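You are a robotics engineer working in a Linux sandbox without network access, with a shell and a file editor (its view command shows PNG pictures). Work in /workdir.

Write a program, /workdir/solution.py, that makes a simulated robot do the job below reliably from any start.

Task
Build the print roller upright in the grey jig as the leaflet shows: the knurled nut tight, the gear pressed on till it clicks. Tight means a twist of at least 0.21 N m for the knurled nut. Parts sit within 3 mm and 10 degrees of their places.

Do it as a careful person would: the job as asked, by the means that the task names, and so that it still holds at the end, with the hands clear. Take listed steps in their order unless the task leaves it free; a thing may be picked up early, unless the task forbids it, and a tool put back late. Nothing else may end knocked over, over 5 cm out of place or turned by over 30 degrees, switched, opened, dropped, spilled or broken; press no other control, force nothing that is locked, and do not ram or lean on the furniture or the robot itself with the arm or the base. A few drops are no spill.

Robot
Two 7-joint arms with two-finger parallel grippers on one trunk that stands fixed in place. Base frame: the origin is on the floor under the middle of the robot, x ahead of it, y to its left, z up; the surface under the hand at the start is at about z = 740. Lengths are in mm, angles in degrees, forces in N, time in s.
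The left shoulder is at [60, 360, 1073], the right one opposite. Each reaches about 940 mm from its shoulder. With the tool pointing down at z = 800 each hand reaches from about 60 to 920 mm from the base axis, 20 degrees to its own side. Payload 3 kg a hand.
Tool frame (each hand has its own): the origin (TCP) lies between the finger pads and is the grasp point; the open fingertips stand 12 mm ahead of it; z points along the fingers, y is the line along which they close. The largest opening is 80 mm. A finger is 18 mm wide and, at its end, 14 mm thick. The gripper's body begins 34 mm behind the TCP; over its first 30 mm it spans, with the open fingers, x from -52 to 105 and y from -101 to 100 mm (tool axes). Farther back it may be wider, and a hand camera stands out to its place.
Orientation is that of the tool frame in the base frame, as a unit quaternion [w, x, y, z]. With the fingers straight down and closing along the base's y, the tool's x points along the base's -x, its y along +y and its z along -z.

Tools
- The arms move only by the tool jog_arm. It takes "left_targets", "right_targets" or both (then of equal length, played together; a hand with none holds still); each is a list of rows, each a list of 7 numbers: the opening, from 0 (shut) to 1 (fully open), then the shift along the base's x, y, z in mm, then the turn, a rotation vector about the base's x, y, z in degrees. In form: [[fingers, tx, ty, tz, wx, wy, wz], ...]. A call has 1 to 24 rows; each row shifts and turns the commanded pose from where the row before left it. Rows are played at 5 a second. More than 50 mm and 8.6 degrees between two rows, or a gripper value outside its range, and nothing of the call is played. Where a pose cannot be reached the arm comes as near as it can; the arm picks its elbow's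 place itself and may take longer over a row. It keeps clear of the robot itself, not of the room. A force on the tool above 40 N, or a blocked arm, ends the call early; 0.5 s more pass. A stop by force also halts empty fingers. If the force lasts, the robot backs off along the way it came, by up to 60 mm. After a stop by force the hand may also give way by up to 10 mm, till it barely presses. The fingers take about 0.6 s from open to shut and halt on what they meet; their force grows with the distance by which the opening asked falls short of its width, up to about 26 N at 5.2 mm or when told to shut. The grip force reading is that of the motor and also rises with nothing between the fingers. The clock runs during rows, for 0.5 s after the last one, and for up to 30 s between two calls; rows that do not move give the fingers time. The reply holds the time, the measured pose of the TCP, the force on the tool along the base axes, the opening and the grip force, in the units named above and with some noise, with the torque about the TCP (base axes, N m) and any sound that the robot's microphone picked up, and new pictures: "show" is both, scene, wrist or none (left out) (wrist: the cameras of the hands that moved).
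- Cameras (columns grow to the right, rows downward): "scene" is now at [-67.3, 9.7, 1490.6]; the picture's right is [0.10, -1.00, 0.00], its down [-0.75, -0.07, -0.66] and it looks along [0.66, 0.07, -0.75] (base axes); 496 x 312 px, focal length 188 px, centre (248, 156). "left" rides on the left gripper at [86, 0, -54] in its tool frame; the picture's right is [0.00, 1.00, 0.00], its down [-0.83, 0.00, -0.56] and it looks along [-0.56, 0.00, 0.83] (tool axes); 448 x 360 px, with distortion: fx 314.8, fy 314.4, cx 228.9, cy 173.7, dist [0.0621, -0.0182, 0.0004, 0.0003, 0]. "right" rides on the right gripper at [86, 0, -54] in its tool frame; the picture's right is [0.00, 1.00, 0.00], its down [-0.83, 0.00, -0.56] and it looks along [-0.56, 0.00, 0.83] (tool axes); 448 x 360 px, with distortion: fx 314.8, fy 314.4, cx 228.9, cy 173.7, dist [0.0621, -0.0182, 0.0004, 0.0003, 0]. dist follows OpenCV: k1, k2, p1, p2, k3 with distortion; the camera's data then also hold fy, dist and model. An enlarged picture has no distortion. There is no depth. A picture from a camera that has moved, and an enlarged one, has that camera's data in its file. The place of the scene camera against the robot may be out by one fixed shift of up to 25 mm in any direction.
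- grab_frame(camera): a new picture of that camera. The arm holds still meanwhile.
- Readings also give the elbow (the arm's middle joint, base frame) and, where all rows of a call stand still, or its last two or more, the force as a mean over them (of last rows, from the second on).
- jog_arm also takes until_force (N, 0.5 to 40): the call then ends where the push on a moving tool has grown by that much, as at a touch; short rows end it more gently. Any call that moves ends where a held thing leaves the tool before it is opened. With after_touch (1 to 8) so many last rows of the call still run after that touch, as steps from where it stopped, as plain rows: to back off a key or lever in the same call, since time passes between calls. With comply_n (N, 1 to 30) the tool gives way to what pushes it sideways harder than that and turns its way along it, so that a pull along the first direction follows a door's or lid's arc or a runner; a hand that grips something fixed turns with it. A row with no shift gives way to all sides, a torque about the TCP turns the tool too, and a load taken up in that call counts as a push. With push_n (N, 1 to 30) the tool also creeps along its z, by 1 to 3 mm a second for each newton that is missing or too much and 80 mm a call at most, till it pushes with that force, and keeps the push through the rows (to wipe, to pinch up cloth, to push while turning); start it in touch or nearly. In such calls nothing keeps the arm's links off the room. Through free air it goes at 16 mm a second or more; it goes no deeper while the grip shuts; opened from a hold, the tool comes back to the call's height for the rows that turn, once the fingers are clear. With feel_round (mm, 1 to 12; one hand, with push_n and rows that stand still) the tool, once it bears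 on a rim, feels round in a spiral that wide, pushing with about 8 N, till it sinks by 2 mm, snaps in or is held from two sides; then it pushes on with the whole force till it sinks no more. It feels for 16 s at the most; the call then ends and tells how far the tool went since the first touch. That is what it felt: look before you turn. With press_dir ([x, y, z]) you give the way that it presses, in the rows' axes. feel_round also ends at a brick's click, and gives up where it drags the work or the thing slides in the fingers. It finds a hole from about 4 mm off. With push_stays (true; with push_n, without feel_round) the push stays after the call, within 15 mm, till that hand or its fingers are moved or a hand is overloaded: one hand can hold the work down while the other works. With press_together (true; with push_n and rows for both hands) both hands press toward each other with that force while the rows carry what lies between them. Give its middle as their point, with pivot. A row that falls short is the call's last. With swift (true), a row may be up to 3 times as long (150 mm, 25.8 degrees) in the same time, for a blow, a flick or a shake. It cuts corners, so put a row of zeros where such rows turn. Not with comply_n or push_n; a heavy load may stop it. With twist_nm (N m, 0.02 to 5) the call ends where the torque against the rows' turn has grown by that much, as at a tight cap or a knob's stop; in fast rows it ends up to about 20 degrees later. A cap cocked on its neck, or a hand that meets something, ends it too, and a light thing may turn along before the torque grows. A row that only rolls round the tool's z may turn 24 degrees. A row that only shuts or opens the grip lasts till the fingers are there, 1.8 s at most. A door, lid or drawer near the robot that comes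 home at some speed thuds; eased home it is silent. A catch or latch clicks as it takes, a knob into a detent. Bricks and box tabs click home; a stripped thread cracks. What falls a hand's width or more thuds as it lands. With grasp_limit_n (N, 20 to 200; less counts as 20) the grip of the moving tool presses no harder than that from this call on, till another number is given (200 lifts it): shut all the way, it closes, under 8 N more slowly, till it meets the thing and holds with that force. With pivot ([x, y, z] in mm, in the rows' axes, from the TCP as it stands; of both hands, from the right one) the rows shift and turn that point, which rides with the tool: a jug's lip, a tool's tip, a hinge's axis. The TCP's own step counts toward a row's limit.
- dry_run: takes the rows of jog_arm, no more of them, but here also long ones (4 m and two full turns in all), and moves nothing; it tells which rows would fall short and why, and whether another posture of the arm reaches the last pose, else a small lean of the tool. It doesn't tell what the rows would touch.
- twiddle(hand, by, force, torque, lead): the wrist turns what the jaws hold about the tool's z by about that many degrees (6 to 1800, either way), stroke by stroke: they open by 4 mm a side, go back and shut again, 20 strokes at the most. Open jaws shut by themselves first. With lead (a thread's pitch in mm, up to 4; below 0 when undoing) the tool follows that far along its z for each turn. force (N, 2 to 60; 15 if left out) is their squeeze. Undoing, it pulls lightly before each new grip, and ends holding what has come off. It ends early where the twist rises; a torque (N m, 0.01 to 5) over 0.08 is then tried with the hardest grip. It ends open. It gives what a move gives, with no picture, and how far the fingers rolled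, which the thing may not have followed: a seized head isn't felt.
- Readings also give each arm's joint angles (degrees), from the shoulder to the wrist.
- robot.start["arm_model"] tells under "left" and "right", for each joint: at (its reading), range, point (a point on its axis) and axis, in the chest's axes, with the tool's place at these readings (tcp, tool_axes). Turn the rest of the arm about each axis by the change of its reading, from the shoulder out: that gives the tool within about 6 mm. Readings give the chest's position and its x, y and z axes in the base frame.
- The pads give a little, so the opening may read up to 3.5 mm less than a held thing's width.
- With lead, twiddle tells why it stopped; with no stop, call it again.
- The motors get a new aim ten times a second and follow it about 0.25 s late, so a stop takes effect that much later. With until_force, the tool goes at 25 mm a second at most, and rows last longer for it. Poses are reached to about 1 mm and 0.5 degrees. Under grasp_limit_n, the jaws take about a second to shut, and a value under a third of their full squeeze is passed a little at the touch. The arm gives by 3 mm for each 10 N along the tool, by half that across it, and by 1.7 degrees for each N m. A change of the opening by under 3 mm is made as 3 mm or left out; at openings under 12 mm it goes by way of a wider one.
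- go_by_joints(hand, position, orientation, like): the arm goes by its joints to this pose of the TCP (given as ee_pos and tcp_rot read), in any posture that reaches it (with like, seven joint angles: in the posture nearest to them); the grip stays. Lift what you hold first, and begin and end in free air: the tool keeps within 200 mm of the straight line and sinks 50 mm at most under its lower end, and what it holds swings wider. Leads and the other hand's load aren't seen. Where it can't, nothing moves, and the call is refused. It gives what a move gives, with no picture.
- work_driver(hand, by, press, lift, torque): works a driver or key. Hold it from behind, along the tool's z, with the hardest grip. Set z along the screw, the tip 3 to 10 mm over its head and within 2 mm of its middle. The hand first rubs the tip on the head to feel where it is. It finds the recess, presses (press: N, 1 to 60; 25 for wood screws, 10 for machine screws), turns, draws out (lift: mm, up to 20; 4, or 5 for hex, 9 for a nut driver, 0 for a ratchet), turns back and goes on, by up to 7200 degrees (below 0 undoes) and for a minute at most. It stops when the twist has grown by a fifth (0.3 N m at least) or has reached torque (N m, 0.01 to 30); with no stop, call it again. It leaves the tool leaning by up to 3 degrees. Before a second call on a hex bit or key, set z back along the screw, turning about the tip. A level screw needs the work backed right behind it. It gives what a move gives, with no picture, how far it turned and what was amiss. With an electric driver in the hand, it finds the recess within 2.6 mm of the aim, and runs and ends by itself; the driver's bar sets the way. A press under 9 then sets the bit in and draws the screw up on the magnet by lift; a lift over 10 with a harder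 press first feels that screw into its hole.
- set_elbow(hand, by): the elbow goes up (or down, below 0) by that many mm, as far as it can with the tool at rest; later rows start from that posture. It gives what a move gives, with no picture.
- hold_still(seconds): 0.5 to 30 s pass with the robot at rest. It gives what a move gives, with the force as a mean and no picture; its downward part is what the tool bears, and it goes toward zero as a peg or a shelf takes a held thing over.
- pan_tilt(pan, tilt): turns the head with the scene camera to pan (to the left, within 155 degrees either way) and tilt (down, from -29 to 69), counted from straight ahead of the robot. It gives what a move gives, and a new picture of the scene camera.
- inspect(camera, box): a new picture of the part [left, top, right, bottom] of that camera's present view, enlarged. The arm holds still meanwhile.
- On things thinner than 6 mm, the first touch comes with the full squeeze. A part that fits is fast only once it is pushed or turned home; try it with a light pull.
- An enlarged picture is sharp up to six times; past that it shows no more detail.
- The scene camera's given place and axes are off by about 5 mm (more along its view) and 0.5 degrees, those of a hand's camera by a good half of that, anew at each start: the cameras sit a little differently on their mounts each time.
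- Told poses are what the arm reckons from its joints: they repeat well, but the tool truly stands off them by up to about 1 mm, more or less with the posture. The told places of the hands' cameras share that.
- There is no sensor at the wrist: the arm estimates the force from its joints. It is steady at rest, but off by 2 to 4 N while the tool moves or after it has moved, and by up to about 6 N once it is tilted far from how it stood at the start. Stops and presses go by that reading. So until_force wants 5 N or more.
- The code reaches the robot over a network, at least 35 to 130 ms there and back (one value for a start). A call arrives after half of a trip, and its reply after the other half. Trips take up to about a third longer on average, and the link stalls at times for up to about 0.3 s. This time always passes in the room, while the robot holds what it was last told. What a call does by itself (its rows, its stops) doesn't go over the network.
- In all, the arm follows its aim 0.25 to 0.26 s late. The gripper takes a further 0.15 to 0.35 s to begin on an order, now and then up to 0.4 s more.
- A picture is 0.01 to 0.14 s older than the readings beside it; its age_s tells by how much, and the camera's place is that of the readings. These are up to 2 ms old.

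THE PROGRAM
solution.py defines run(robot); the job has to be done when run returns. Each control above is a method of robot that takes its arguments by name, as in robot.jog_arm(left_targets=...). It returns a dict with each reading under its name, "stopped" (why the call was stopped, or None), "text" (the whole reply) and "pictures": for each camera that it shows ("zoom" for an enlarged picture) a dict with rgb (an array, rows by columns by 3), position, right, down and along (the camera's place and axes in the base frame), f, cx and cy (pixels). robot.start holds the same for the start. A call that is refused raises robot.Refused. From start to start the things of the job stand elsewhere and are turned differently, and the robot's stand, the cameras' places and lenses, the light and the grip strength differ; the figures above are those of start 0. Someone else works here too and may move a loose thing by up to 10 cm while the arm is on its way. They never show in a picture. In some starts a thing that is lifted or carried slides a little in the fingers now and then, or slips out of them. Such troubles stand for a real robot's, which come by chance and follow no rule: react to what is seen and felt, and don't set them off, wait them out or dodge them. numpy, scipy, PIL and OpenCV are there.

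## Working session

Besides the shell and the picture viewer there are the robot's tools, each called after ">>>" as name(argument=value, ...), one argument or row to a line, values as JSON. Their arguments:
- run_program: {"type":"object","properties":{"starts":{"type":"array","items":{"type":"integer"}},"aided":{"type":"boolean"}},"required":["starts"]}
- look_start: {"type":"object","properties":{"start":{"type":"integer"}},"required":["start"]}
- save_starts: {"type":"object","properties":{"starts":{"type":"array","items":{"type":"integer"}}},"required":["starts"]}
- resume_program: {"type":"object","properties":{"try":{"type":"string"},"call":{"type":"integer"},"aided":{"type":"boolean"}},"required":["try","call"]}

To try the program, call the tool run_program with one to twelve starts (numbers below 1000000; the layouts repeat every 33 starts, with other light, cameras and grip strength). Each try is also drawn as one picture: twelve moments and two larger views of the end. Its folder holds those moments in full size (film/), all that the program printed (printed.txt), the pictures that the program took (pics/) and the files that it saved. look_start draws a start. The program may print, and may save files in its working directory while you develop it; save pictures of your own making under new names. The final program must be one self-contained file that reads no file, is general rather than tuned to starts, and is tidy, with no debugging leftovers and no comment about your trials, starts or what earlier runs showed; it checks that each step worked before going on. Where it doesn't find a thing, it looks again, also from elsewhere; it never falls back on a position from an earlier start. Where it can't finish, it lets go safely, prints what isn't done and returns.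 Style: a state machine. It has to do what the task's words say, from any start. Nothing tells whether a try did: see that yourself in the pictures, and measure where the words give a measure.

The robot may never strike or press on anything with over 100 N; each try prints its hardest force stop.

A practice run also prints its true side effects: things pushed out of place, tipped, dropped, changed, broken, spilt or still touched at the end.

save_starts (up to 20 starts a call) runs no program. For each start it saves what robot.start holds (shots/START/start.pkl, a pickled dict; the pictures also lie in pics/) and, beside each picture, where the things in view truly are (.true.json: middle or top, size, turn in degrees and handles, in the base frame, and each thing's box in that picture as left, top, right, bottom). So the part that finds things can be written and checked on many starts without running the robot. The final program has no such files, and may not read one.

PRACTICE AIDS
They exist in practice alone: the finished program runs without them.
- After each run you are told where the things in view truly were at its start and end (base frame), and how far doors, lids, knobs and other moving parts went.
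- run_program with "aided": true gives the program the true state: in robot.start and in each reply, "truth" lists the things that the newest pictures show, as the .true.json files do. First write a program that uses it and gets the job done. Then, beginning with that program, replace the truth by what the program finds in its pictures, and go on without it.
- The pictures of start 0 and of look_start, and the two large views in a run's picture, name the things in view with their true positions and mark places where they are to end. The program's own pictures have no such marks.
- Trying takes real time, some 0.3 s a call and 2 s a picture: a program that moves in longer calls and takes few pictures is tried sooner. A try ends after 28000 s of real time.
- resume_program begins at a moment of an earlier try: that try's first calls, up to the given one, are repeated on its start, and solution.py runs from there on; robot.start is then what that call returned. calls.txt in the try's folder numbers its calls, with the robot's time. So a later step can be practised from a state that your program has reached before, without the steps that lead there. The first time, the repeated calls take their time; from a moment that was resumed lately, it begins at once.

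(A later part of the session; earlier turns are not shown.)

```bash
cd /workdir && cat src/e_body.py src/f_arm.py
```

```text
# ---------------------------------------------------------------- the shape and the kinematics of an arm

def lean(toward, degrees):
    """Tool axes with the camera on the side `toward`, and the fingers leaning that way from straight down."""
    return turn(Z, toward) @ turn(Y, -degrees) @ turn(X, 180)


def shell(low, high, padding):
    """Points (x, y, z, padding) all over the surface of a box."""
    points = grid(*(np.linspace(a, b, 2 + int((b - a) / 14)) for a, b in zip(low, high)), padding)
    return points[((points[:, :3] == low) | (points[:, :3] == high)).any(1)]


@cache
def hand_points(opening):
    finger = np.concatenate([shell((-9, opening / 2, -10), (9, opening / 2 + 15, 12), 2),
                             shell((-10, opening / 2 + 8, -34), (10, opening / 2 + 26, -22), 2)])
    return np.concatenate([finger, finger * [1, -1, 1, 1],
                           shell((-18, -101, -95), (18, 101, -34), 5),      # body
                           shell((-52, -18, -82), (-28, 18, -48), 5),       # box on its back
                           shell((30, -16, -90), (110, 16, -54), 5),        # camera
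                           grid(0, (-75, 75), -125, 30),                    # fittings behind the body
                           grid(0, 0, (-105, -140, -175, -210, -245), 55)])  # wrist


def gaps(solids, points):
    """How far each point (x, y, z, padding) is from the nearest solid, up to 30 mm."""
    flat = points.reshape(-1, 4)
    nearest = np.full(len(flat), 30.0)
    for frame, half, rounding in solids:
        near = np.flatnonzero(flat[:, 2] - flat[:, 3] < frame[2, 3] + half_height(frame, half, rounding) + 30)
        over = np.maximum(abs(apply(inv(frame), flat[near, :3])) - half, 0)
        gap = np.hypot(np.maximum(np.hypot(over[:, 0], over[:, 1]) - rounding, 0), over[:, 2])
        nearest[near] = np.minimum(nearest[near], gap - flat[near, 3])
    return nearest.reshape(points.shape[:-1])


def padded(frames, points):
    """Points (x, y, z, padding) of each of several frames, in the base's axes."""
    moved = apply(frames, points[:, :3])
    return np.concatenate([moved, np.broadcast_to(points[:, 3:], moved.shape[:-1] + (1,))], axis=-1)


def reached(postures):
    return ~np.isnan(postures[..., 0])


class Chain:
    """The joints of an arm. Its methods take many postures at once."""

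    SEEDS = np.array([(0, 10, 0, 110, forearm, 60, wrist)
                      for forearm, wrist in ((0, -160), (0, -50), (0, 60), (-130, 0), (130, -90))], float)

    def __init__(self, model, chest):
        self.at = np.array(model["at"])
        self.low, self.high = np.array(model["range"]).T + [[4], [-4]]
        self.points = apply(chest, np.array(model["point"]))
        self.axes = unit(np.array(model["axis"])) @ chest[:3, :3].T
        self.tool = chest @ pose(model["tcp"], Rotation.from_matrix(np.transpose(model["tool_axes"])).as_matrix())

    def forward(self, postures):
        """The tool's frames, and a point on each joint's axis and its direction."""
        frames, points, axes = pose(np.zeros((len(postures), 3))), [], []
        for point, axis, angles in zip(self.points, self.axes, (postures - self.at).T):
            points.append(apply(frames, point))
            axes.append(frames[:, :3, :3] @ axis)
            spin = turn(axis, angles[:, None])
            frames = frames @ pose(point - spin @ point, spin)
        return frames @ self.tool, np.stack(points, axis=1), np.stack(axes, axis=1)

    def solve(self, goals, postures, high_elbow=True):
        """Postures that reach the goals, found from the given ones; nan where there is none."""
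        weights = np.array([1, 1, 1, 5, 5, 5])
        for zeal in np.r_[np.ones(30), np.linspace(1, 0, 10), np.zeros(10)] if high_elbow else np.zeros(20):
            tools, points, axes = self.forward(postures)
            misses = step_between(tools, goals) * weights
            rates = np.concatenate([np.radians(np.cross(axes, tools[:, None, :3, 3] - points)), axes], -1) * weights
            rates *= ((postures > self.low) & (postures < self.high))[..., None]
            wish = 0.5 * (postures.clip(self.low + 25, self.high - 25) - postures)
            wish[:, :3] += 2 * np.radians(np.cross(axes, points[:, 3:4] - points))[:, :3, 2]
            rest = misses - np.einsum("nj,njk->nk", zeal * wish, rates)
            damped = np.swapaxes(rates, 1, 2) @ rates + 0.02 * np.eye(6)
            change = zeal * wish + (rates @ np.linalg.solve(damped, rest[..., None]))[..., 0]
            change *= 20 / np.maximum(abs(change).max(1, keepdims=True), 20)
            postures = (postures + change).clip(self.low, self.high)
        return np.where(norm(misses, axis=1, keepdims=True) < 0.3, postures, np.nan)

    def postures(self, goals):
        """For each goal the least twisted posture that reaches it; nan where there is none."""
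        found = self.solve(np.repeat(goals, len(self.SEEDS), axis=0), np.tile(self.SEEDS, (len(goals), 1)))
        found = found.reshape(len(goals), len(self.SEEDS), 7)
        twist = np.nan_to_num(abs(found[..., [0, 2, 4]]).sum(-1), nan=np.inf)
        return found[np.arange(len(goals)), twist.argmin(1)]

    def links(self, postures):
        """Balls (x, y, z, radius) around the elbow, the forearm and the wrist's joint."""
        _, points, axes = self.forward(postures)
        elbow, wrist = points[:, 3], points[:, 4]
        centres = [elbow + share * (wrist - elbow) + side * axes[:, joint]
                   for share, joint in ((0, 3), (0.3, 3), (0.6, 5), (0.8, 5), (1, 5)) for side in (-55, 55)]
        return np.insert(np.stack(centres, axis=1), 3, 70.0, axis=-1)


# ---------------------------------------------------------------- an arm at work

OPEN = 80           # the widest opening
HOVER = 70          # how far over a grasp the hand arrives and leaves
MARGIN = 12         # kept from everything while travelling


class Trouble(Exception):
    """A step did not work."""


class Arm:
    def __init__(self, robot, side, rest):
        self.robot, self.side, self.rest = robot, side, rest
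        chest = pose(robot.start["chest position"], np.transpose(robot.start["chest axes"]))
        self.chain = Chain(robot.start["arm_model"][side], chest)
        self.picture = robot.start["pictures"][side]
        self.mount = true_mount(self.picture)       # the camera's frame on the tool, once it is known
        self.opening = OPEN
        self.load = None        # the held thing, with its frame on the tool
        self.heard = ""
        self.read(robot.start)

    def read(self, reply):
        """Takes the readings from a reply, and notices when the load is gone."""
        w, *xyz = reply[f"{self.side}_tcp_rot"]
        self.tool = pose(reply[f"{self.side}_ee_pos"], Rotation.from_quat([*xyz, w]).as_matrix())
        self.posture = np.array(reply[f"{self.side}_joint angles"], float)
        self.width = reply[f"{self.side}_width"]
        self.heard += str(reply.get("heard") or "")
        if self.load and ("left the tool" in (reply["stopped"] or "") or self.width < self.load.kind.width - 6):
            name, self.load = self.load.kind.name, None
            raise Trouble(f"the {name} slipped out of the fingers")
        return reply

    # seeing

    def camera(self):
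        return self.tool @ (CAMERA_MOUNT if self.mount is None else self.mount)

    def look(self):
        self.read(self.robot.hold_still(seconds=0.7))
        self.picture = self.robot.grab_frame(camera=self.side)["pictures"][self.side]
        if self.mount is None and self.opening == OPEN:
            self.mount = true_mount(self.picture)
        return View(self.picture, self.camera())

    def look_closely(self, place, radius):
        """An enlarged view of what lies around a place."""
        self.read(self.robot.hold_still(seconds=0.7))
        view = View(self.picture, self.camera())
        half = radius * view.focal[0] / view.depth(place) * view.size / view.size[1]
        corners = (view.project(place) + [-half, half]).clip(0, view.size)
        reply = self.robot.inspect(camera=self.side, box=[int(value) for value in corners.flat])
        return View(reply["pictures"]["zoom"], self.camera())

    # moving

    def jog(self, steps, **options):
        """Plays steps as rows. Returns whether a touch that was asked for ended them."""
        rows = np.insert(np.asarray(steps, float), 0, self.opening / OPEN, axis=1)
        for some in np.array_split(rows, -(-len(rows) // 24)):
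            stopped = self.read(self.robot.jog_arm(**{f"{self.side}_targets": some.tolist()}, **options))["stopped"]
            if stopped and not options:
                raise Trouble(f"the {self.side} arm was stopped: {stopped}")
            if stopped:
                return True
        return False

    def glide(self, goal, pace=20, **options):
        """Goes straight to a frame, by `pace` mm a row. Returns whether a touch ended the move."""
        step = step_between(self.tool, goal)
        count = 1 + int(max(norm(step[:3]) / pace, norm(step[3:]) / 4))
        return self.jog(np.tile(step / count, (count, 1)), **options)

    def feel(self, goal, force=8, pace=3.5):
        """Goes gently toward a frame until it touches something. Returns by how many mm it fell short."""
        short = np.inf
        while True:         # a touch counts once it is felt twice at the same place
            touched = self.glide(goal, pace, until_force=force)
            short, before = norm(step_between(self.tool, goal)[:3]), short
            if not touched or short < 2.5 or short > before - 1.5:
                return short

    def rise(self, height):
        if self.tool[2, 3] < height:
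            self.glide(shifted(self.tool, Z * (height - self.tool[2, 3])))

    def set_fingers(self, opening):
        self.opening, self.load = opening, None
        self.jog(np.zeros((4, 6)))

    def grip(self, thing):
        self.set_fingers(0)
        if not -4.5 < self.width - thing.kind.width < 6:
            raise Trouble(f"the fingers closed to {self.width:.0f} mm, not on the {thing.kind.name}")
        frame = inv(self.tool) @ thing.frame
        square_to_pads = turn(unit(np.cross(Y, frame[:3, 2])), np.degrees(np.arcsin(frame[1, 2])))
        self.load = Thing(thing.kind, pose(frame[:3, 3], square_to_pads @ frame[:3, :3]))

    # planning

    def solids(self):
        """The arm as an obstacle for the other one."""
        balls = [*self.chain.links(self.posture[None])[0], (*apply(self.tool, -110 * Z), 130)]
        return [placed(pose(centre), [drum(2 * radius, -radius, radius)])[0] for *centre, radius in balls]

    def rate(self, tools, opening, solids, lift=HOVER):
        """How well the hand can come down by `lift` to each of some frames: 0 with ease, -inf not at all."""
        room = np.min([gaps(solids, padded(shifted(tools, Z * lift * share), hand_points(opening))).min(1)
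                       for share in (0, 0.3, 0.65, 1)], axis=0)
        marks, free = np.full(len(tools), -np.inf), np.flatnonzero(room > 0)
        high = self.chain.postures(shifted(tools[free], Z * lift))
        free, high = free[reached(high)], high[reached(high)]
        low = self.chain.solve(tools[free], high, high_elbow=False)
        free, ends = free[reached(low)], np.stack([high, low])[:, reached(low)]
        slack = np.minimum(ends - self.chain.low, self.chain.high - ends).min((0, 2))
        elbow, wrist = ends[..., [3, 5]].min(0).T
        elbow_room = np.min([gaps(solids, self.chain.links(end)).min(1) for end in ends], axis=0)
        wants = (np.array([[8], [25], [50], [20], [15]]) - [room[free], elbow_room, elbow, wrist, slack]).clip(0)
        marks[free] = np.where(elbow_room > MARGIN, [-0.2, -0.02, -0.02, -0.02, -0.04] @ wants ** 2, -np.inf)
        return marks

    def room(self, postures, solids):
        """How far the arm and its load are from the nearest solid in each posture."""
        points = [hand_points(self.load.kind.width if self.load else self.opening)]
        for frame, half, rounding in self.load.solids if self.load else ():
            corner = half + [rounding, rounding, 0]
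            points.append(padded(frame, shell(-corner, corner, 2)))
        hand = padded(self.chain.forward(postures)[0], np.concatenate(points))
        return gaps(solids, np.concatenate([hand, self.chain.links(postures)], axis=1)).min(1)

    def route(self, goal, solids):
        """Postures from here to the goal between which the joints can go straight, clear of the solids."""
        end = self.chain.postures(goal[None])[0]
        if not reached(end):
            raise Trouble(f"the {self.side} hand can't reach its goal")
        nodes = []
        for frame, posture in ((self.tool, self.posture), (goal, end)):
            inward = unit((self.chain.points[0] - frame[:3, 3]) * [1, 1, 0])
            detours = grid((0, 80, 160, 250), (0, 70, 180), (0, 120))[1:] @ [Z, inward, -Y]
            vias = self.chain.solve(shifted(frame, detours), np.tile(posture, (len(detours), 1)))
            vias = np.vstack([posture, vias[reached(vias)]])
            nodes.append([tuple(posture), *map(tuple, vias[self.room(vias, solids) > MARGIN])])

        @cache
        def clear(start, stop):
            postures = np.linspace(start, stop, 2 + int(abs(np.subtract(stop, start)).max()))
            room, places = self.room(postures, solids), self.chain.forward(postures)[0][:, :3, 3]
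            swing = norm(places - np.linspace(places[0], places[-1], len(places)), axis=1).max()
            dip = places[[0, -1], 2].min() - places[:, 2].min()
            needed = np.linspace(*room[[0, -1]].clip(max=MARGIN), len(room)) - 2
            return swing < 180 and dip < 40 and (room > needed).all()

        routes = [(nodes[0][0], first, second, nodes[1][0]) for first, second in itertools.product(*nodes)]
        for route in sorted(routes, key=lambda route: norm(np.diff(route, axis=0)[:, :6], axis=1).sum()):
            if all(map(clear, route, route[1:])):
                return np.array(list(dict.fromkeys(route)))
        raise Trouble(f"the {self.side} hand finds no clear way")

    def swing(self, posture):
        """Goes to a posture by the joints; in two halves if the robot finds no way for the whole."""
        tool = self.chain.forward(posture[None])[0][0]
        *xyz, w = Rotation.from_matrix(tool[:3, :3]).as_quat()
        if abs(posture - self.posture).max() < 4:       # too little for go_by_joints
            return self.glide(tool)
        try:
            reply = self.read(self.robot.go_by_joints(hand=self.side, position=tool[:3, 3].tolist(),
                                                      orientation=[w, *xyz], like=posture.tolist()))
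        except self.robot.Refused:
            if abs(posture - self.posture).max() < 40:
                raise
            self.swing((self.posture + posture) / 2)
            return self.swing(posture)
        if reply["stopped"] or norm(step_between(self.tool, tool)) > 8:
            raise Trouble(f"the {self.side} arm didn't get to its goal: {reply['stopped']}")

    def travel(self, goal, solids):
        """Goes to a frame on a planned way."""
        for posture in self.route(goal, solids)[1:]:
            self.swing(posture)
```

```bash
cd /workdir && sed -n 1,290p src/g_job.py
```

```text
# ---------------------------------------------------------------- ways to hold the tool

SLANT = 40          # of the fingers that thread a part, so that the spindle passes in front of the palm
HIGH = 1070         # a height at which the hands are over everything
INWARD = np.array([-1, -0.8, 0])        # toward the robot and away from the leaflet


def aimed_at(place, ways):
    """For each way (toward, slant, height) to hold the tool, its frame with a place in the middle of its picture."""
    tools = np.array([pose(Z * height, lean(toward, slant)) for toward, slant, height in ways])
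    sights, eyes = (tools @ CAMERA_MOUNT)[:, :3, 2:].transpose(2, 0, 1)
    return shifted(tools, place - eyes - sights * ((place - eyes) / sights[:, 2:])[:, 2:])


def opening_for(kind):
    return kind.width + (22 if kind is SPINDLE else 14)


def depth_below(axes, opening):
    """How far the hand and its padding reach below the TCP."""
    return (hand_points(opening) @ [*-axes[2, :3], 1]).max()


def over(thing, toward, slant, short=0.0, lift=0.0):
    """The tool's frame for a grasp of a part: at its middle, or with the fingertips just over what it lies on."""
    axes = lean(toward, slant)
    height = max(depth_below(axes, opening_for(thing.kind)) - thing.depth, 0) + lift
    return pose(thing.place + Z * height - turn(Z, toward) @ X * short, axes)


def landing(frame):
    """For a part with this frame on the tool: the slant at which it can be set down, and its tilt then."""
    upright = heading((-frame[2, 2], frame[0, 2]))
    return next((wrap(upright + tilt), abs(tilt)) for tilt in (0, 90, -90, 180) if -42 < wrap(upright + tilt) < 62)


def mounting_grasps(thing, side):
    """The grasps in which a thing can go straight onto the roller from a side, and what speaks against each."""
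    kind, yaw = thing.kind, heading(thing.frame[:, 0])
    if kind is SPINDLE:
        rolls = span(30, 2.5)
        tools = nudged(thing.frame, grid(0, 0, 0, 180 + rolls, 0, 0)) @ pose(-2 * Z)
        tools[:, 2, 3] = [max(tool[2, 3], TABLE + depth_below(tool, opening_for(kind))) for tool in tools]
        return tools, abs(rolls) / 1.5
    if kind in (NUT, GEAR):
        tools = [over(thing, yaw + toward, 0, lift=1.5) for toward in range(9, 360, 18)]
    else:
        tools = [over(thing, yaw + toward, SLANT, short=2) for toward in range(0, 360, kind.period or 15)]
    return np.array(tools), np.array([abs(wrap(heading(tool[:, 0]) - side)) / 60 for tool in tools])


def any_grasps(thing):
    """The grasps in which a part can be moved elsewhere and turned toward upright, and what speaks against each."""
    downhill = heading(thing.frame[:, 2])
    towards = [downhill + aside for aside in range(0, 360, 10)
               if abs(lean(downhill + aside, 0)[:, 1] @ thing.frame[:3, 2]) < 0.2]
    # Each is a slant, how far short of the middle and how much higher the fingers grasp, and a drawback.
    grasps = [(0, 0, 1.5, 0.1), (15, 0, 0.5, 0.3), (28, 0, 0, 0.6), (40, 2, 0, 1.4), (45, thing.kind.height, 0, 3)]
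    if thing.tilt > LEVEL:
        grasps += [(0, 0, 9, 1), (-15, 0, 6, 1), (28, 0, 6, 1.2),
                   (-32, 0, 0, 1), (-37, -5, 0, 2), (58, 5, 0, 1), (53, 5, 0, 2)]
    ways = np.array([(toward, *grasp) for toward in towards for grasp in grasps])
    tools = np.array([over(thing, *way) for way in ways[:, :4]])
    tilts = np.array([landing(frame)[1] for frame in inv(tools) @ thing.frame])
    return tools, ways[:, 4] + tilts / 10 + 15 * abs(tools[:, :3, 1] @ thing.frame[:3, 2])


def hooks(thing, opening):
    """The tool's frames with a fingertip's edge in a round hole, or short of a square one, in which it would wedge."""
    tip = thing.place + (-15 if thing.kind in (DISC, *RINGS) else 0, 0, thing.kind.height - 3)
    return np.array([pose(tip, lean(toward, slant) @ turn(X, -side * roll)) @ pose((9, side * (opening / 2 + 7), -12))
                     for toward, slant, side, roll in grid(span(40, 10), (30, 36, 42), (1, -1), (0, 8))])


def best_pull(thing, tool, opening, solids, slack=0.0):
    """The most useful shift that the hand can make with a part on its fingertip."""
    rim = np.insert(circle(thing.kind.width, -thing.kind.height)[:, 0], 3, 2, axis=1)
    points = np.concatenate([padded(tool, hand_points(opening)), padded(thing.frame, rim)])
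    ways, pulls = turn(Z, np.arange(180, 271, 15)[:, None]) @ X, [np.zeros(3)]
    for length in range(0, 101, 10):
        if len(ways):
            ways = ways[gaps(solids, padded(pose(length * ways), points)).min(1) > -slack]
            pulls += list(length * ways)
    return max(pulls, key=INWARD.dot)


def squared(thing, frame):
    """A thing with the one of its look-alike frames whose x is nearest to that of another frame."""
    yaw, period = heading(frame[:3, 0] @ thing.frame[:3, :3]), thing.kind.period
    return Thing(thing.kind, thing.frame @ pose(axes=turn(Z, yaw - wrap(yaw, period) if period else yaw)), thing.read)


@dataclass
class Plan:
    thing: Thing
    arm: Arm
    tool: np.ndarray    # where the hand takes hold
    opening: float
    purpose: str        # "mount", "set aside" or "slide"
    mark: float         # how easy it is; -inf if it is impossible


def best_of(plans):
    return max(plans, key=lambda plan: plan.mark)


# ---------------------------------------------------------------- the state machine

class Job:
    """Each state is a method that does one step, checks it and returns the next state."""

    STATIONS = ((400, 320), (400, 0), (620, 0), (840, 0), (840, 300), (620, 320))
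    MORE_STATIONS = ((510, 430), (330, 420), (330, 160), (330, -130), (510, -150), (730, -150), (900, 150), (680, 160))
    FEELING = ((0, 0, 0), (0, 0, 0), (0, 2, 0), (0, -2, 0), (2, 0, 0), (-2, 0, 0), (0, 0, 4), (0, 0, -4))   # x, y, yaw
    MOST_TROUBLES, MOST_PLANS = 30, 90

    def __init__(self, robot):
        self.robot, self.bench = robot, Bench()
        self.left = Arm(robot, "left", pose((400, 280, 1100), lean(90, 0)))
        self.right = Arm(robot, "right", pose((400, -430, 1100), lean(180, 0)))
        self.arm = self.right       # the one at work
        self.plan = None
        self.tried = []             # the tool's frames of the plans that were begun
        self.lost = []              # the kinds that were sought in vain; they are sought again when their turn comes
        self.thread_left = THREAD   # how far the nut has still to go down
        self.fastened = set()       # the kinds that were turned tight or clicked home

    def run(self):
        state, troubles = self.prepare, 0
        while state:
            try:
                state = state()
            except (Trouble, self.robot.Refused) as trouble:
                print(f"{state.__name__}: {trouble}")
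                troubles += 1
                if state == self.give_up:
                    break
                state = self.recover if troubles < self.MOST_TROUBLES else self.give_up
        left = [kind.name for kind in BUILD[self.bench.built:]]
        print(f"Not done: {', '.join(left)}" if left else "The print roller is built.")

    # moving and seeing

    def go(self, arm, goal):
        """Takes an arm to a frame, once the other one is out of its way."""
        other = self.left if arm is self.right else self.right
        if self.arm is other:
            other.travel(other.rest, self.bench.solids() + arm.solids())
            self.arm = arm
        arm.travel(goal, self.bench.solids() + other.solids())

    def over_jig(self, height, back=0):
        """The tool's frame over the jig, slanted as it is to thread a part."""
        return self.bench.jig @ pose(Z * height, turn(Z, self.bench.toward)) @ pose(-X * back, lean(0, SLANT))

    def go_to_any(self, tools, drawbacks):
        """Takes the left hand to the best of some frames. Returns whether it reaches any."""
        marks = self.left.rate(tools, OPEN, self.bench.solids(), lift=0) - drawbacks
        marks -= 0.01 * norm(step_between(self.left.tool, tools)[:, 3:], axis=1)
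        if marks.max() > -np.inf:
            self.go(self.left, tools[marks.argmax()])
        return marks.max() > -np.inf

    def look_down_at(self, place):
        """A view from high up of a place on the table; None if the left hand can't get one."""
        ways = grid(range(0, 360, 45), (34, 20, 5), HIGH)
        return self.left.look() if self.go_to_any(aimed_at((*place[:2], TABLE), ways), -0.2 * ways[:, 1]) else None

    def look_for_fallen(self, view, kind):
        """Looks closely at what, in the present view, might be a thing that leans or stands on its edge."""
        frames = [frame for frame in suspects(TopView(view), kind) if not self.bench.explains(view, frame[:3, 3])]
        for frame in frames[:4]:
            zoom = self.left.look_closely(frame[:3, 3], 110 if kind is SPINDLE else 50)
            frame, share = measure_fallen(zoom, kind, frame)
            whole = zoom.shows(apply(frame, kind.outline[:, 0])).mean() > 0.9
            edge_on = abs(unit(zoom.place - frame[:3, 3]) @ frame[:3, 2]) < 0.22
            if share > 0.72 and whole and not edge_on and tinted(zoom, kind, frame) > (0.2 if kind in RINGS else 0.5):
                return self.bench.things.append(Thing(kind, frame))

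    def measure_load(self):
        """Sees how a part really sits between the fingers. Returns whether it was seen."""
        arm, kind = self.arm, self.arm.load.kind
        view = arm.look()
        frame = arm.tool @ arm.load.frame
        for nudges in (grid(span(9, 1), span(1, 1), span(9, 1), 0, span(4, 4), 0),
                       grid(span(1, 0.5), span(1, 0.5), span(1, 1), 0, 0, span(8, 1) if kind.period else 0)):
            frame, _ = search([view], edges_in_view(view, kind, frame), frame, nudges, 0.8)
        spread = (3, 1, 3, 0.5, 3, 3 * bool(kind.period))
        frame, share = settle([view], edges_in_view(view, kind, frame), frame, spread, (1.2, 0.7, 0.5))
        if share > 0.7 * kind.proof:
            arm.load.frame = inv(arm.tool) @ frame
        return share > 0.7 * kind.proof

    def measure_spindle(self):
        """Sees with the other hand's camera how the held spindle stands to the socket. Returns whether it was seen."""
        left, right, jig = self.left, self.right, self.bench.jig
        solids, middle = self.bench.solids() + left.solids(), jig[:3, 3] + 75 * Z
        ways = grid((-90, -105, -120), (-25, -32), (1000, 1040, 1080))
        tools = aimed_at(middle, ways)
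        right.travel(tools[np.argmax(right.rate(tools, OPEN, solids, lift=0) + ways @ [0.2, 0, -0.01])], solids)
        view = right.look_closely(middle, 110)
        right.travel(right.rest, solids)
        seen, _ = search([view], JIG.outline, jig, grid(span(10, 0.5), 0, span(10, 0.5), 0, 0, 0), 0.8)
        seen, jig_share = settle([view], JIG.outline, seen, (2, 0, 2, 0, 0, 0), (1, 0.5))
        view.place = view.place + (jig - seen)[:3, 3]
        outline, frame = SPINDLE.outline @ turn(X, -90), left.tool @ left.load.frame
        frame, _ = search([view], outline, frame, grid(span(14, 1), 0, span(10, 1), 0, span(15, 0.75), 0), 1.0)
        frame, share = settle([view], outline, frame, (2, 0, 2, 0, 2, 0), (1.2, 0.7, 0.5))
        if min(share, jig_share) > 0.5:
            left.load.frame = inv(left.tool) @ frame
        return min(share, jig_share) > 0.5

    # planning

    def choice(self, thing, arm, tools, drawbacks, opening, purpose, solids):
        """The plan with the best of some frames of the tool. Those that were tried before count for less."""
        repeats = sum(norm(step_between(tried, tools), axis=1) < 20 for tried in self.tried)
        marks = arm.rate(tools, opening, solids) - drawbacks - 3 * repeats
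        return Plan(thing, arm, tools[marks.argmax()], opening, purpose, marks.max())

    def to_mount(self, thing, without=(), built=None):
        """The best way to take a thing straight to the roller."""
        if thing.kind in PARTS and thing.tilt > LEVEL:
            return Plan(thing, self.left, thing.frame, OPEN, "mount", -np.inf)
        return self.choice(thing, self.left, *mounting_grasps(thing, self.bench.toward), opening_for(thing.kind),
                           "mount", self.bench.solids([thing, *without], built))

    def to_move(self, thing, without=(), built=None):
        """The best way to get a part to a better place: in the fingers or, where that is hard, by sliding it."""
        solids, grasps = self.bench.solids([thing, *without], built), any_grasps(thing)
        plans = [self.choice(thing, arm, grasps[0], grasps[1] + bother, opening_for(thing.kind), "set aside", solids)
                 for arm, bother in ((self.left, 6), (self.right, 10))]
        for opening in (25, 45, 60, 75) if best_of(plans).mark < -16 and abs(thing.frame[2, 2]) > 0.9 else ():
            tools = hooks(thing, opening)
            gains = np.array([best_pull(thing, tool, opening, solids) @ INWARD for tool in tools])
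            drawbacks = np.where(gains > 15, 24 - gains / 12, np.inf)
            plans.append(self.choice(thing, self.left, tools, drawbacks, opening, "slide", solids))
        return best_of(plans)

    def plans(self):
        """What might be taken next, in order of preference."""
        bench, kind, planners = self.bench, BUILD[self.bench.built], (self.to_mount, self.to_move)
        parts = [thing for thing in bench.things if thing.kind in PARTS]
        early = [self.to_move(part) for part in parts if kind is SPINDLE and part.place[0] > bench.jig[0, 3] - 100]
        for plan in sorted(early, key=lambda plan: -plan.mark):     # first what the standing roller would shut in
            if all(plan.mark > planner(plan.thing, built=len(BUILD)).mark + 1 for planner in planners):
                yield plan
        ways = list(itertools.product(planners[:1] if kind is SPINDLE else planners, bench.of_kind(kind)))
        yield best_of(planner(thing) for planner, thing in ways)
        for planner, thing in ways:         # at last the neighbours that are in the hand's way
            plan = planner(thing, without=parts)
            hand = padded(plan.tool, hand_points(plan.opening))
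            for other in parts:
                if plan.mark > -np.inf and other is not thing and gaps(other.solids, hand).min() <= 0:
                    yield self.to_move(other)

    def free_place(self):
        """The tool's frame that sets the held part down, as nearly upright as can be, where it is easy to take."""
        arm, kind, solids = self.arm, self.arm.load.kind, self.bench.solids(built=len(BUILD))
        slant, tilt = landing(arm.load.frame)
        planner, easy = (self.to_move, -4 - tilt / 10) if tilt else (self.to_mount, -4)
        leans = np.array([pose(axes=lean(toward, slant)) for toward in range(0, 360, 15)])
        held = Thing(kind, leans[0] @ arm.load.frame)
        height = max(held.depth - held.place[2] + 1, depth_below(leans[0], opening_for(kind)))
        places = apply(self.bench.jig, grid(range(-390, -110, 25), range(-290, 130, 25), height - JIG.height))
        others = np.array([thing.place for thing in self.bench.things] + [self.bench.jig[:3, 3]])
        space = norm(places[:, None] - others, axis=-1).min(1)
        merit = np.minimum(space, 130) - 0.1 * norm(places - arm.tool[:3, 3], axis=1)
        for place in places[space > 70][np.argsort(-merit[space > 70])]:
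            tools = shifted(leans, place)
            marks = arm.rate(tools, opening_for(kind), solids)
            marks -= 0.02 * norm(step_between(arm.tool, tools)[:, 3:], axis=1)
            for best in np.argsort(-marks)[:8 if tilt else 4]:
                thing = Thing(kind, tools[best] @ arm.load.frame)
                if marks[best] > -np.inf and planner(thing, built=len(BUILD)).mark > easy:
                    return tools[best]
        raise Trouble(f"there is no free place for the {kind.name}")

    # the states

    def prepare(self):
        for arm in (self.left, self.right):
            arm.rise(HIGH)
        return self.survey

    def survey(self):
        """Looks over the whole table for the jig, the leaflet and the loose things."""
        bench, views = self.bench, []
```

```bash
cd /workdir && sed -n 290,570p src/g_job.py
```

```text
        bench, views = self.bench, []
        for stations in (self.STATIONS, self.MORE_STATIONS):
            views += filter(None, map(self.look_down_at, stations))
            jigs = (frame for view in reversed(views) for frame in find(TopView(view), JIG))
            bench.jig = next(jigs, None)
            if bench.jig is not None:
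                near_edge = bench.jig[:2, 3] + (-210, 210)
                views += filter(None, [self.look_down_at(near_edge)])
                bench.leaflet = find_leaflet(views, bench.jig)
            if bench.leaflet is not None:
                for view in views:
                    bench.notice(view)
                return self.locate_socket
        raise Trouble("the jig and the leaflet aren't both in sight")

    def locate_socket(self):
        """Measures the socket where the camera will see the held parts, so that its errors cancel."""
        bench, sides = self.bench, (90, -90, 0)
        tools = np.array([bench.jig @ pose(45 * Z, lean(toward, SLANT)) @ pose(-30 * Z) for toward in sides])
        bench.toward = sides[np.argmax(self.left.rate(tools, OPEN, bench.solids(), lift=130) - [0, 0.3, 3])]
        for height in (110, 30):
            self.go(self.left, self.over_jig(height))
            frame, share = measure(self.left.look(), JIG, bench.jig)
            if share < 0.8 * JIG.proof:
                bench.leaflet = None
                raise Trouble("the jig isn't where it was seen")
            bench.jig = frame
        self.left.rise(bench.jig[2, 3] + 110)
        return self.choose

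    def seek(self):
        """Looks for what is missing, from where it was lost outward: first lying flat, then also fallen askew."""
        bench, lost_at = self.bench, self.arm.tool[:2, 3]
        for stations, fallen_too in ((self.STATIONS, False), (self.STATIONS + self.MORE_STATIONS, True)):
            places = sorted([lost_at, *stations], key=lambda place: norm(place - lost_at))
            for view in filter(None, map(self.look_down_at, places)):
                bench.notice(view)
                for kind in bench.missing() if fallen_too else ():
                    self.look_for_fallen(view, kind)
                if not bench.missing():
                    return self.choose
        self.lost = bench.missing()
        print(f"Not found: {', '.join(kind.name for kind in self.lost)}")
        return self.choose if bench.of_kind(BUILD[bench.built]) else self.give_up

    def choose(self):
        if self.bench.built == len(BUILD):
            return self.withdraw
        if set(self.bench.missing()) - set(self.lost) or not self.bench.of_kind(BUILD[self.bench.built]):
            return self.seek
        self.plan = next((plan for plan in self.plans() if plan.mark > -np.inf), None)
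        if self.plan is None or len(self.tried) > self.MOST_PLANS:
            print(f"No hand can get at the {BUILD[self.bench.built].name}.")
            return self.give_up
        if self.plan.thing.kind in RINGS and not self.plan.thing.read:
            return self.read_print
        self.tried.append(self.plan.tool)
        return self.approach

    def read_print(self):
        """Sees from the ferns on a ring's rim which is its upper side, from up to three directions."""
        ring = self.plan.thing
        for towards in heading(self.left.tool[:, 0]) + np.arange(-45, 300, 30).reshape(3, 4):
            tools = aimed_at(ring.place, grid(towards, (-12, 0, 30), (950, 1010, HIGH)))
            eyes = (tools @ CAMERA_MOUNT)[:, :3, 3]
            steepness = abs(unit(eyes - ring.place) @ ring.frame[:3, 2])
            hidden = [self.bench.hides(eye, ring.place) for eye in eyes]
            if self.go_to_any(tools, np.where(hidden, np.inf, 10 * steepness + norm(eyes - ring.place, axis=1) / 100)):
                view = self.left.look_closely(ring.place, 45)
                frame, _ = measure_fallen(view, ring.kind, ring.frame)
                upright, flipped = fern_match(view, frame), fern_match(view, frame @ FLIP)
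                if max(upright, flipped) > max(0.55, min(upright, flipped) + 0.12):
                    ring.frame = ring.frame if upright > flipped else ring.frame @ FLIP
                    break
        ring.read = True
        return self.choose

    def approach(self):
        """Goes over the thing and sees that it and its neighbours still lie as planned."""
        plan, arm, bench = self.plan, self.plan.arm, self.bench
        self.go(arm, shifted(plan.tool, Z * HOVER))
        view = arm.look()
        planned, seen = plan.thing, measure_again(view, plan.thing)
        bench.notice(view)
        bench.forget(planned)
        if seen is None:
            raise Trouble(f"the {planned.kind.name} isn't where it was")
        plan.thing = squared(seen, planned.frame)
        bench.things.append(plan.thing)
        if plan.purpose == "mount":
            plan.tool = plan.thing.frame @ inv(planned.frame) @ plan.tool
        else:
            plan.tool = shifted(plan.tool, seen.place - planned.place - Z * (seen.depth - planned.depth))
        room = gaps(bench.solids([plan.thing]), padded(plan.tool, hand_points(plan.opening))).min()
        swung = seen.frame[:3, 2] @ planned.frame[:3, 2] < 0.94 or norm(step_between(arm.tool, plan.tool)[3:]) > 10
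        if room < -1.5 or swung:
            return self.choose
        arm.set_fingers(plan.opening)
        arm.glide(shifted(plan.tool, Z * 45))
        return self.slide if plan.purpose == "slide" else self.pick

    def slide(self):
        """Draws a part that can't be grasped toward the robot, with a fingertip on it."""
        arm, thing, tool = self.arm, self.plan.thing, self.plan.tool
        if arm.feel(tool, force=6, pace=1.5) > 6:
            raise Trouble(f"the fingertip doesn't get down to the {thing.kind.name}")
        pull = best_pull(thing, tool, arm.opening, self.bench.solids([thing]), slack=1.5)
        arm.glide(shifted(tool, pull), pace=4)
        thing.frame = shifted(thing.frame, pull)
        arm.rise(arm.tool[2, 3] + HOVER)
        arm.set_fingers(OPEN)
        self.bench.notice(arm.look())
        if norm(pull) < 10:
            raise Trouble(f"the {thing.kind.name} is hemmed in")
        return self.choose

    def pick(self):
        plan, arm = self.plan, self.arm
        if arm.feel(plan.tool) > 3.5:
            raise Trouble(f"the fingers don't get down beside the {plan.thing.kind.name}")
        self.bench.things.remove(plan.thing)
        arm.grip(squared(plan.thing, plan.tool))
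        arm.glide(shifted(plan.tool, Z * HOVER), pace=12)
        return self.mount if plan.purpose == "mount" else self.set_aside

    def set_aside(self):
        """Sets a part down on a free place, or the spindle back where it lay."""
        arm, kind = self.arm, self.arm.load.kind
        tool = self.plan.tool if kind is SPINDLE else self.free_place()
        self.go(arm, shifted(tool, Z * HOVER))
        if arm.feel(tool) > 12:
            raise Trouble(f"something lies where the {kind.name} was to go")
        thing = Thing(kind, tool @ arm.load.frame)
        thing.frame[2, 3] = TABLE + thing.depth
        self.bench.things.append(self.plan.thing if kind is SPINDLE else thing)
        arm.set_fingers(opening_for(kind))
        arm.rise(tool[2, 3] + HOVER)
        arm.set_fingers(OPEN)
        return self.choose

    def mount(self):
        """Lowers the spindle into its socket or a part onto the spindle, feeling around where it meets a rim."""
        arm, kind, tip = self.left, self.left.load.kind, self.bench.jig[2, 3] + TIP
        seat = self.bench.seat(self.bench.built)
        free = -FOOT if kind is SPINDLE else tip + kind.height - seat[2, 3]
        # It is lowered to `aim` mm over its seat, and is on its way home once it is within `enough`.
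        aim, enough = {SPINDLE: (0, 5), NUT: (6, 14.5), GEAR: (0, 6)}.get(kind, (1.5, 6))
        arm.heard = ""
        for x, y, yaw in self.FEELING:
            self.go(arm, shifted(seat, Z * (free + 20)) @ inv(arm.load.frame))
            if not (self.measure_spindle() if kind is SPINDLE else self.measure_load()):
                raise Trouble(f"the {kind.name} doesn't sit well in the fingers")
            tool = shifted(yawed(seat, yaw) @ inv(arm.load.frame), (x, y, 0))
            barred = 0 if kind is SPINDLE else max(tip - 95 - tool[2, 3], 0)        # by the camera's bracket
            arm.glide(shifted(tool, Z * (free + 6)))
            if aim + arm.feel(shifted(tool, Z * (aim + barred))) < enough:
                break
            arm.rise(tool[2, 3] + free + 20)
        else:
            raise Trouble(f"the {kind.name} doesn't go on")
        arm.set_fingers(OPEN)
        if kind is SPINDLE:
            arm.glide(arm.tool @ pose((20, 0, -50)))
        else:
            arm.rise(tip + 35)
        return self.inspect

    def around_nut(self, height=0):
        """The tool's frame with the fingers around the nut, which stands at some height over its seat."""
        return self.bench.seat(self.bench.built) @ pose(Z * (NUT.height + 2 + height), lean(0, 0))

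    def screw_down(self):
        """Turns the nut until it meets the disc. Where it binds too early, it is turned back to find the thread."""
        arm = self.left
        self.go(arm, self.around_nut(50))
        arm.glide(self.around_nut(THREAD))
        for _ in range(12):
            arm.travel(self.around_nut(max(self.thread_left, 0)), solids=[])
            reply = arm.read(self.robot.twiddle(hand=arm.side, by=360, torque=0.2, lead=LEAD))
            self.thread_left -= LEAD * reply["fingers rolled"] / 360
            if self.thread_left < (4 if reply["stopped"] else -4):
                return self.tighten
            if reply["stopped"]:
                arm.read(self.robot.twiddle(hand=arm.side, by=-180, lead=-LEAD))
                arm.set_fingers(OPEN)
                self.thread_left = min(self.thread_left + LEAD / 2, THREAD)
        raise Trouble("the nut binds on its thread")

    def tighten(self):
        """Turns the nut with the hardest grip against ever more twist, well beyond the twist that is asked for."""
        arm, held = self.left, 0
        for twist in (0.25, 0.3, 0.3, 0.35, 0.35, 0.4):
            arm.set_fingers(opening_for(NUT))
            arm.travel(self.around_nut(), solids=[])
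            arm.set_fingers(0)
            held += arm.jog(np.tile([0, 0, 0, 0, 0, -2], (20, 1)), twist_nm=twist)
        arm.glide(yawed(arm.tool, 4.5))     # the roller goes back to the middle of its play in the socket
        if held < 3 and self.thread_left < -4:
            return self.take_off_nut
        arm.set_fingers(OPEN)
        arm.rise(self.bench.jig[2, 3] + TIP + 35)
        if held < 4:
            raise Trouble("the nut doesn't get tight")
        self.fastened.add(NUT)
        return self.inspect

    def take_off_nut(self):
        """Lifts off a nut that spins freely. Its thread doesn't take this way up, so it is to be turned over."""
        arm, self.thread_left = self.left, THREAD
        arm.grip(Thing(NUT, self.bench.seat(self.bench.built) @ FLIP))
        if arm.feel(shifted(arm.tool, 15 * Z)) > 5:
            arm.set_fingers(OPEN)
            raise Trouble("the nut neither gets tight nor comes off")
        arm.glide(shifted(arm.tool, 40 * Z), pace=5)
        return self.set_aside

    def press(self):
        """Presses the gear home with the fingertips, one on each side of the pin."""
        arm = self.left
        top = self.bench.seat(self.bench.built) @ pose(Z * (GEAR.height + 12), lean(0, 0))
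        self.go(arm, shifted(top, 30 * Z))
        arm.set_fingers(13)
        arm.glide(shifted(top, 8 * Z))
        for force in (22, 30, 36):
            if "snap" not in arm.heard:
                arm.glide(shifted(top, -Z * force), pace=1.5, until_force=force)
                arm.glide(shifted(top, 8 * Z))
        arm.glide(shifted(top, 30 * Z))
        arm.set_fingers(OPEN)
        if "snap" not in arm.heard:
            raise Trouble("the gear doesn't click")
        self.fastened.add(GEAR)
        return self.inspect

    def inspect(self):
        """Sees from above whether the thing of this step sits where it belongs."""
        kind = BUILD[self.bench.built]
        seat = shifted(self.bench.jig, COLLAR * Z) if kind is SPINDLE else self.bench.seat(self.bench.built)
        rim = circle(28) if kind is SPINDLE else kind.outline[norm(kind.outline[:, 0, :2], axis=1) > 12]
        self.go(self.left, self.over_jig(TIP + 35, back=20))
        view = self.left.look_closely(seat[:3, 3], 36)
        loose = kind in {NUT, GEAR} - self.fastened
        heights, yaws = (0, 3, 6, 9) if loose else 0, span(9, 1.5) if kind is GEAR else 0
        frame, _ = search([view], rim, seat, grid(span(3.5, 0.5), span(3.5, 0.5), heights, 0, 0, yaws), 0.6)
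        frame, share = settle([view], rim, frame, (1, 1, 2, 0, 0, 2 * (kind is GEAR)), (1, 0.7), slack=0.55)
        *aside, above = (frame - seat)[:3, 3]
        if share < 0.45 or norm(aside) > 5 or not -6 < above < 0.035 * view.depth(seat[:3, 3]) + THREAD * loose:
            print(f"The {kind.name} isn't on the roller.")
        elif loose:
            return self.screw_down if kind is NUT else self.press
        else:
            self.bench.built += 1
        return self.choose

    def recover(self):
        """Gets the hand clear after a trouble, and goes on from what it then holds and sees."""
        arm, bench = self.arm, self.bench
        if bench.leaflet is None:
            return self.prepare
        at_roller = norm((arm.tool - bench.jig)[:2, 3]) < 40
        arm.rise(bench.jig[2, 3] + TIP + 45 if at_roller else TABLE + 20 + HOVER)
        if arm.load:
            return self.set_aside
        arm.set_fingers(OPEN)
        return self.inspect if at_roller and bench.built < len(BUILD) else self.choose

    def give_up(self):
        """Sets down what is held and takes the hands away."""
        if self.arm.load:
            self.set_aside()
        return self.withdraw()

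    def withdraw(self):
        self.go(self.arm, self.arm.rest)


def run(robot):
    Job(robot).run()
```

```bash
cd /workdir && cat dev/t1.py; cat dev/dv.py; cat dev/wrap.py; cat dev/sm.py; ls shots | wc -l; ls shots/200 shots/200/pics
```

```text
exec(open('/workdir/dev/dv.py').read())
seam = np.concatenate([line((8.8, 49.4, -5.6), (8.8, 49.4, 10)), line((-8.8, 48.1, -5.6), (8.8, 48.1, -5.6))])
seams = np.concatenate([seam, seam[:, ::-1] * [1, -1, 1]])
ims=[]
for s in (200,217,2):
    st=pickle.load(open(f'/workdir/shots/{s}/start.pkl','rb')); p=st['pictures']['left']
    tool=pose(st['left_ee_pos'],q2m(st['left_tcp_rot'])); told=inv(tool)@pose(p['position'],np.transpose([p['right'],p['down'],p['along']]))
    m=true_mount(p); print(s,{k:p[k] for k in ('f','fy','cx','cy','dist')},st['left_width'],told[:3,3],step_between(CAMERA_MOUNT,told)[3:],None if m is None else m[:3,3])
    v=View(p,CAMERA_MOUNT if m is None else m); im=draw(v,seams,4); im=draw(View(p,CAMERA_MOUNT),seams,4,(0,0,255),im)
    im=np.uint8(255*(im/255.)**.6)
    ims.append(np.hstack([im[1020:,:500],im[1020:,-500:]])[::1])
tile(ims,1)
st=pickle.load(open(f'/workdir/shots/217/start.pkl','rb')); print(st['left_ee_pos'],st['left_joint angles'],st['left_elbow'],st['chest position'])
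import glob,pickle,json,sys,os,time
for f in sorted(glob.glob('/workdir/src/*.py')): exec(compile(open(f).read(),f,'exec'),globals())
np.set_printoptions(precision=2,suppress=True,linewidth=200)
def load(run):
    idx,T=pickle.load(open(f'/workdir/runs/{run}/idx.pkl','rb'))
    for k,d in idx.items():
        d['rgb']=cv2.imread(f'/workdir/runs/{run}/{k}.png')[:,:,::-1].copy(); d['tool']=pose(*d['tcp'])
    return idx,T
def draw(v,M,k=1,col=(0,255,0),im=None):
    if im is None: im=cv2.resize(v.image[:,:,::-1].astype(np.uint8),None,fx=k,fy=k,interpolation=cv2.INTER_CUBIC)
    for u in v.project(M[:,0]):
        if np.abs(u).max()<5000: cv2.circle(im,tuple(int(round(((a+.5)*k-.5)*16)) for a in u),16,col,-1,cv2.LINE_AA,4)
    return im
def tile(ims,c,out='/workdir/dev/a.png'):
    H=max(i.shape[0] for i in ims);W=max(i.shape[1] for i in ims)
    ims=[np.pad(i,((0,H-i.shape[0]),(0,W-i.shape[1]),(0,0))) for i in ims]
    while len(ims)%c: ims.append(ims[0]*0)
    cv2.imwrite(out,np.vstack([np.hstack(ims[i:i+c]) for i in range(0,len(ims),c)]))
def q2m(q): return Rotation.from_quat([q[1],q[2],q[3],q[0]]).as_matrix()
R15=['014_start0','014_start19']+[f'015_start{s}' for s in (1,2,4,5,6,8,11,13,16,25,27,31)]
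R25=[f'025_start{s}' for s in (33,36,40,42,43,45)]
def views(run):
    V=pickle.load(open(f'/workdir/runs/{run}/views.pkl','rb')); out=[]
    if 'rgb' in V[0][1]:
        for n,p,cam,truth in V:
            p=dict(p,rgb=cv2.imdecode(p['rgb'],1)); v=View(p,cam); v.n=n; v.truth=truth; v.pic=p; out.append(v)
        return out
    fs=[f for f in sorted(glob.glob(f'/workdir/runs/{run}/pics/*.png')) if not os.path.basename(f).startswith('000')]
    if len(V)>len(fs): V=[v for v,w in zip(V,V[1:]+[None]) if not (w and w[1].get('dist') is None and v[1].get('dist') is not None)]
    assert len(fs)==len(V),(len(fs),len(V))
    for f,(n,p,cam,truth) in zip(fs,V):
        p=dict(p,rgb=cv2.imread(f)[:,:,::-1].copy()); v=View(p,cam); v.n=n; v.truth=truth; v.pic=p; v.file=f; out.append(v)
    return out


# ======== development logging
import time as _t
np.set_printoptions(precision=1, suppress=True, linewidth=200)
_NM={'bearer':DISC,'red print':RED,'blue print':BLUE,'white sp':SPACER,'knurled':NUT,'black dr':GEAR,'square sp':SPINDLE}
class _Rob:
    def __init__(s,r): s.r=r; s.start=r.start; s.Refused=r.Refused; s.n=0; s.t=0; s.truth=[]; s.log=open('log.txt','w'); s.pics={}
    def __getattr__(s,name):
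        f=getattr(s.r,name)
        def g(**k):
            try: r=f(**k)
            except s.Refused as e: s.say('!! refused',name,e,{a:np.round(b,2) for a,b in k.items() if a in('position','like')}); raise
            s.n+=1; s.t=r.get('time_s',s.t)
            if r.get('truth') and r.get('pictures'): s.truth=r['truth']
            ex={a:b for a,b in r.items() if b and (a in('stopped','heard','fingers rolled','strokes') or 'reach' in a or 'short' in a)}
            if ex: ex={a:str(b).replace('the force on the tool changed by as much as was asked','touch').split('; the commanded')[0] for a,b in ex.items()}
            if ex: s.say('   ',name,{a:b for a,b in k.items() if 'targets' not in a and a not in('like','orientation','position')},ex,r.get('left_ee_pos'),r.get('left_contact_force'),r.get('left_wrist_torque'))
            return r
        return g
    def say(s,*a): print(f'{s.n} {s.t:.0f}s',*a,file=s.log,flush=True)
def _true(rob,kind,place):
    ts=[t for t in rob.truth if any(t['name'].startswith(n) and k is kind for n,k in _NM.items())]
    if ts:
        t=min(ts,key=lambda t:norm(t['centre']-place)); return f"true {t['centre']} yaw {wrap(t['yaw'],90)} tilt {t['tilt']}"
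    return ''
def _fr(f): return f"{f[:3,3]} az{heading(f[:,0]):.1f} up{f[:3,2]*57.3}"
def _patch(cls,name,after):
    f=getattr(cls,name)
    def g(self,*a,**k):
        t0=_t.process_time()
        try: r=f(self,*a,**k)
        except Trouble as e: self.robot.say('!!',name,e); raise
        after(self,r,a,_t.process_time()-t0); return r
    g.__name__=name; setattr(cls,name,g)
_patch(Arm,'route',lambda s,r,a,t: setattr(s,'_r',r))
_patch(Arm,'travel',lambda s,r,a,t: s.robot.say('    travel',s.side,len(s._r),s.tool[:3,3],s.posture.astype(int),(s.posture-s._r[-1]).astype(int),f'{t:.1f}'))
_patch(Arm,'feel',lambda s,r,a,t: s.robot.say('    feel',f'{r:.1f}',s.tool[:3,3]))
_patch(Arm,'grip',lambda s,r,a,t: s.robot.say('    grip',s.width,s.load.frame[:3,3]))
_patch(Job,'measure_load',lambda s,r,a,t: s.robot.say('  load',r,_last[-1][1],s.arm.load.frame[:3,3],_fr(s.arm.tool@s.arm.load.frame),_true(s.robot,s.arm.load.kind,s.arm.tool[:3,3])))
_patch(Job,'measure_spindle',lambda s,r,a,t: s.robot.say('  spindle',r,[l[1] for l in _last[-2:]],(_last[-2][0]-s.bench.jig)[:3,3],s.arm.load.frame[:3,3],_fr(s.arm.tool@s.arm.load.frame),_true(s.robot,s.arm.load.kind,s.arm.tool[:3,3])))
_patch(Job,'choose',lambda s,r,a,t: s.robot.say('choose',s.bench.built,r.__name__,s.plan and (s.plan.thing.kind.name,s.plan.arm.side,s.plan.purpose,round(float(s.plan.mark),1),_fr(s.plan.tool)),len(s.bench.things),f'{t:.1f}'))
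_patch(Job,'approach',lambda s,r,a,t: s.robot.say('  approach',r.__name__,_shares[-1],_fr(s.plan.thing.frame),_true(s.robot,s.plan.thing.kind,s.plan.thing.place)))
_patch(Job,'survey',lambda s,r,a,t: s.robot.say('survey',_fr(s.bench.jig),_fr(s.bench.leaflet),[(t.kind.name[:3],t.place[:2].astype(int).tolist()) for t in s.bench.things],f'{t:.1f}'))
_patch(Job,'locate_socket',lambda s,r,a,t: s.robot.say('socket',_fr(s.bench.jig),_last[-1][1],s.left.mount[:3,3]))
_patch(Job,'inspect',lambda s,r,a,t: s.robot.say('  inspect',s.bench.built,_fr(_last[-1][0]),_last[-1][1]))
_shares=[0]; _measure=measure
def measure(v,k,f):
    import sys
    r=_measure(v,k,f)
    if sys._getframe(1).f_code.co_name=='measure_again': _shares[:]=[round(float(r[1]),2)]
    return r
_mf=measure_fallen
def measure_fallen(v,k,f):
    import sys
    r=_mf(v,k,f); who=sys._getframe(1).f_code.co_name
    if who!='measure_again' or _shares[-1]<0.8: _R[0].say('   fallen',who,k.name,f'{r[1]:.2f} flat {_shares[-1]}',_fr(r[0]),*([f'fern {fern_match(v,r[0]):.2f} {fern_match(v,r[0]@FLIP):.2f}'] if who=='read_print' else []),_true(_R[0],k,r[0][:3,3]))
    return r
_last=[]; _settle=settle
def settle(*a,**k):
    f,s=_settle(*a,**k); _last[:]=_last[-3:]+[(f,round(float(s),2))]; return f,s
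_V=View.__init__; _views=[]; _pics=[]
def _vi(self,picture,camera,**k):
    _V(self,picture,camera,**k)
    if not k and not any(picture is p for p in _pics):
        _pics.append(picture); _views.append((_R[0].n,dict(picture,rgb=cv2.imencode('.png',np.asarray(picture['rgb']))[1]),camera,_R[0].truth))
View.__init__=_vi; _R=[]
def run(robot):
    import pickle
    r=_Rob(robot); _R[:]=[r]
    try: Job(r).run()
    finally: pickle.dump(_views,open('views.pkl','wb'))
# short summary of runs: sm.py 037
import sys,glob,re,collections
for d in sorted(sum((glob.glob(f'/workdir/runs/{a}_start*') for a in sys.argv[1:]),[]),key=lambda d:int(d.split('start')[1])):
    L=open(d+'/log.txt').read().splitlines()
    ap=[float(m.group(1)) for l in L if (m:=re.search(r'approach (?:pick|slide) ([\d.]+)',l))]
    ld=[float(m.group(1)) for l in L if (m:=re.search(r'load \w+ ([\d.]+)',l))]
    ins=[(l.split()[3],l.split()[-1]) for l in L if ' inspect ' in l and '!!' not in l and float(l.split()[-1])<0.85]
    sp=[m.group(1) for l in L if (m:=re.search(r'spindle \w+ (\[.*?\])',l))]
    print(d.split('/')[-1],L[-1].split()[:2],'ap',sorted(ap)[:2],'ld',sorted(ld)[:2],'sp',*sp,'ins',' '.join(':'.join(i) for i in ins),'touch',sum('touch' in l for l in L),'rechoose',sum('approach choose' in l for l in L),'tw',sum('twiddle' in l for l in L),sum('twist_nm' in l for l in L),'heard',[m.group(1) for l in L if (m:=re.search(r"'heard': '(.*?)'",l))])
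    for l in L:
        if '!!' in l: print('     ',l[:170])
135
shots/200:
pics
start.pkl

shots/200/pics:
000_left.json
000_left.png
000_left.true.json
000_right.json
000_right.png
000_right.true.json
000_scene.json
000_scene.png
000_scene.true.json
```

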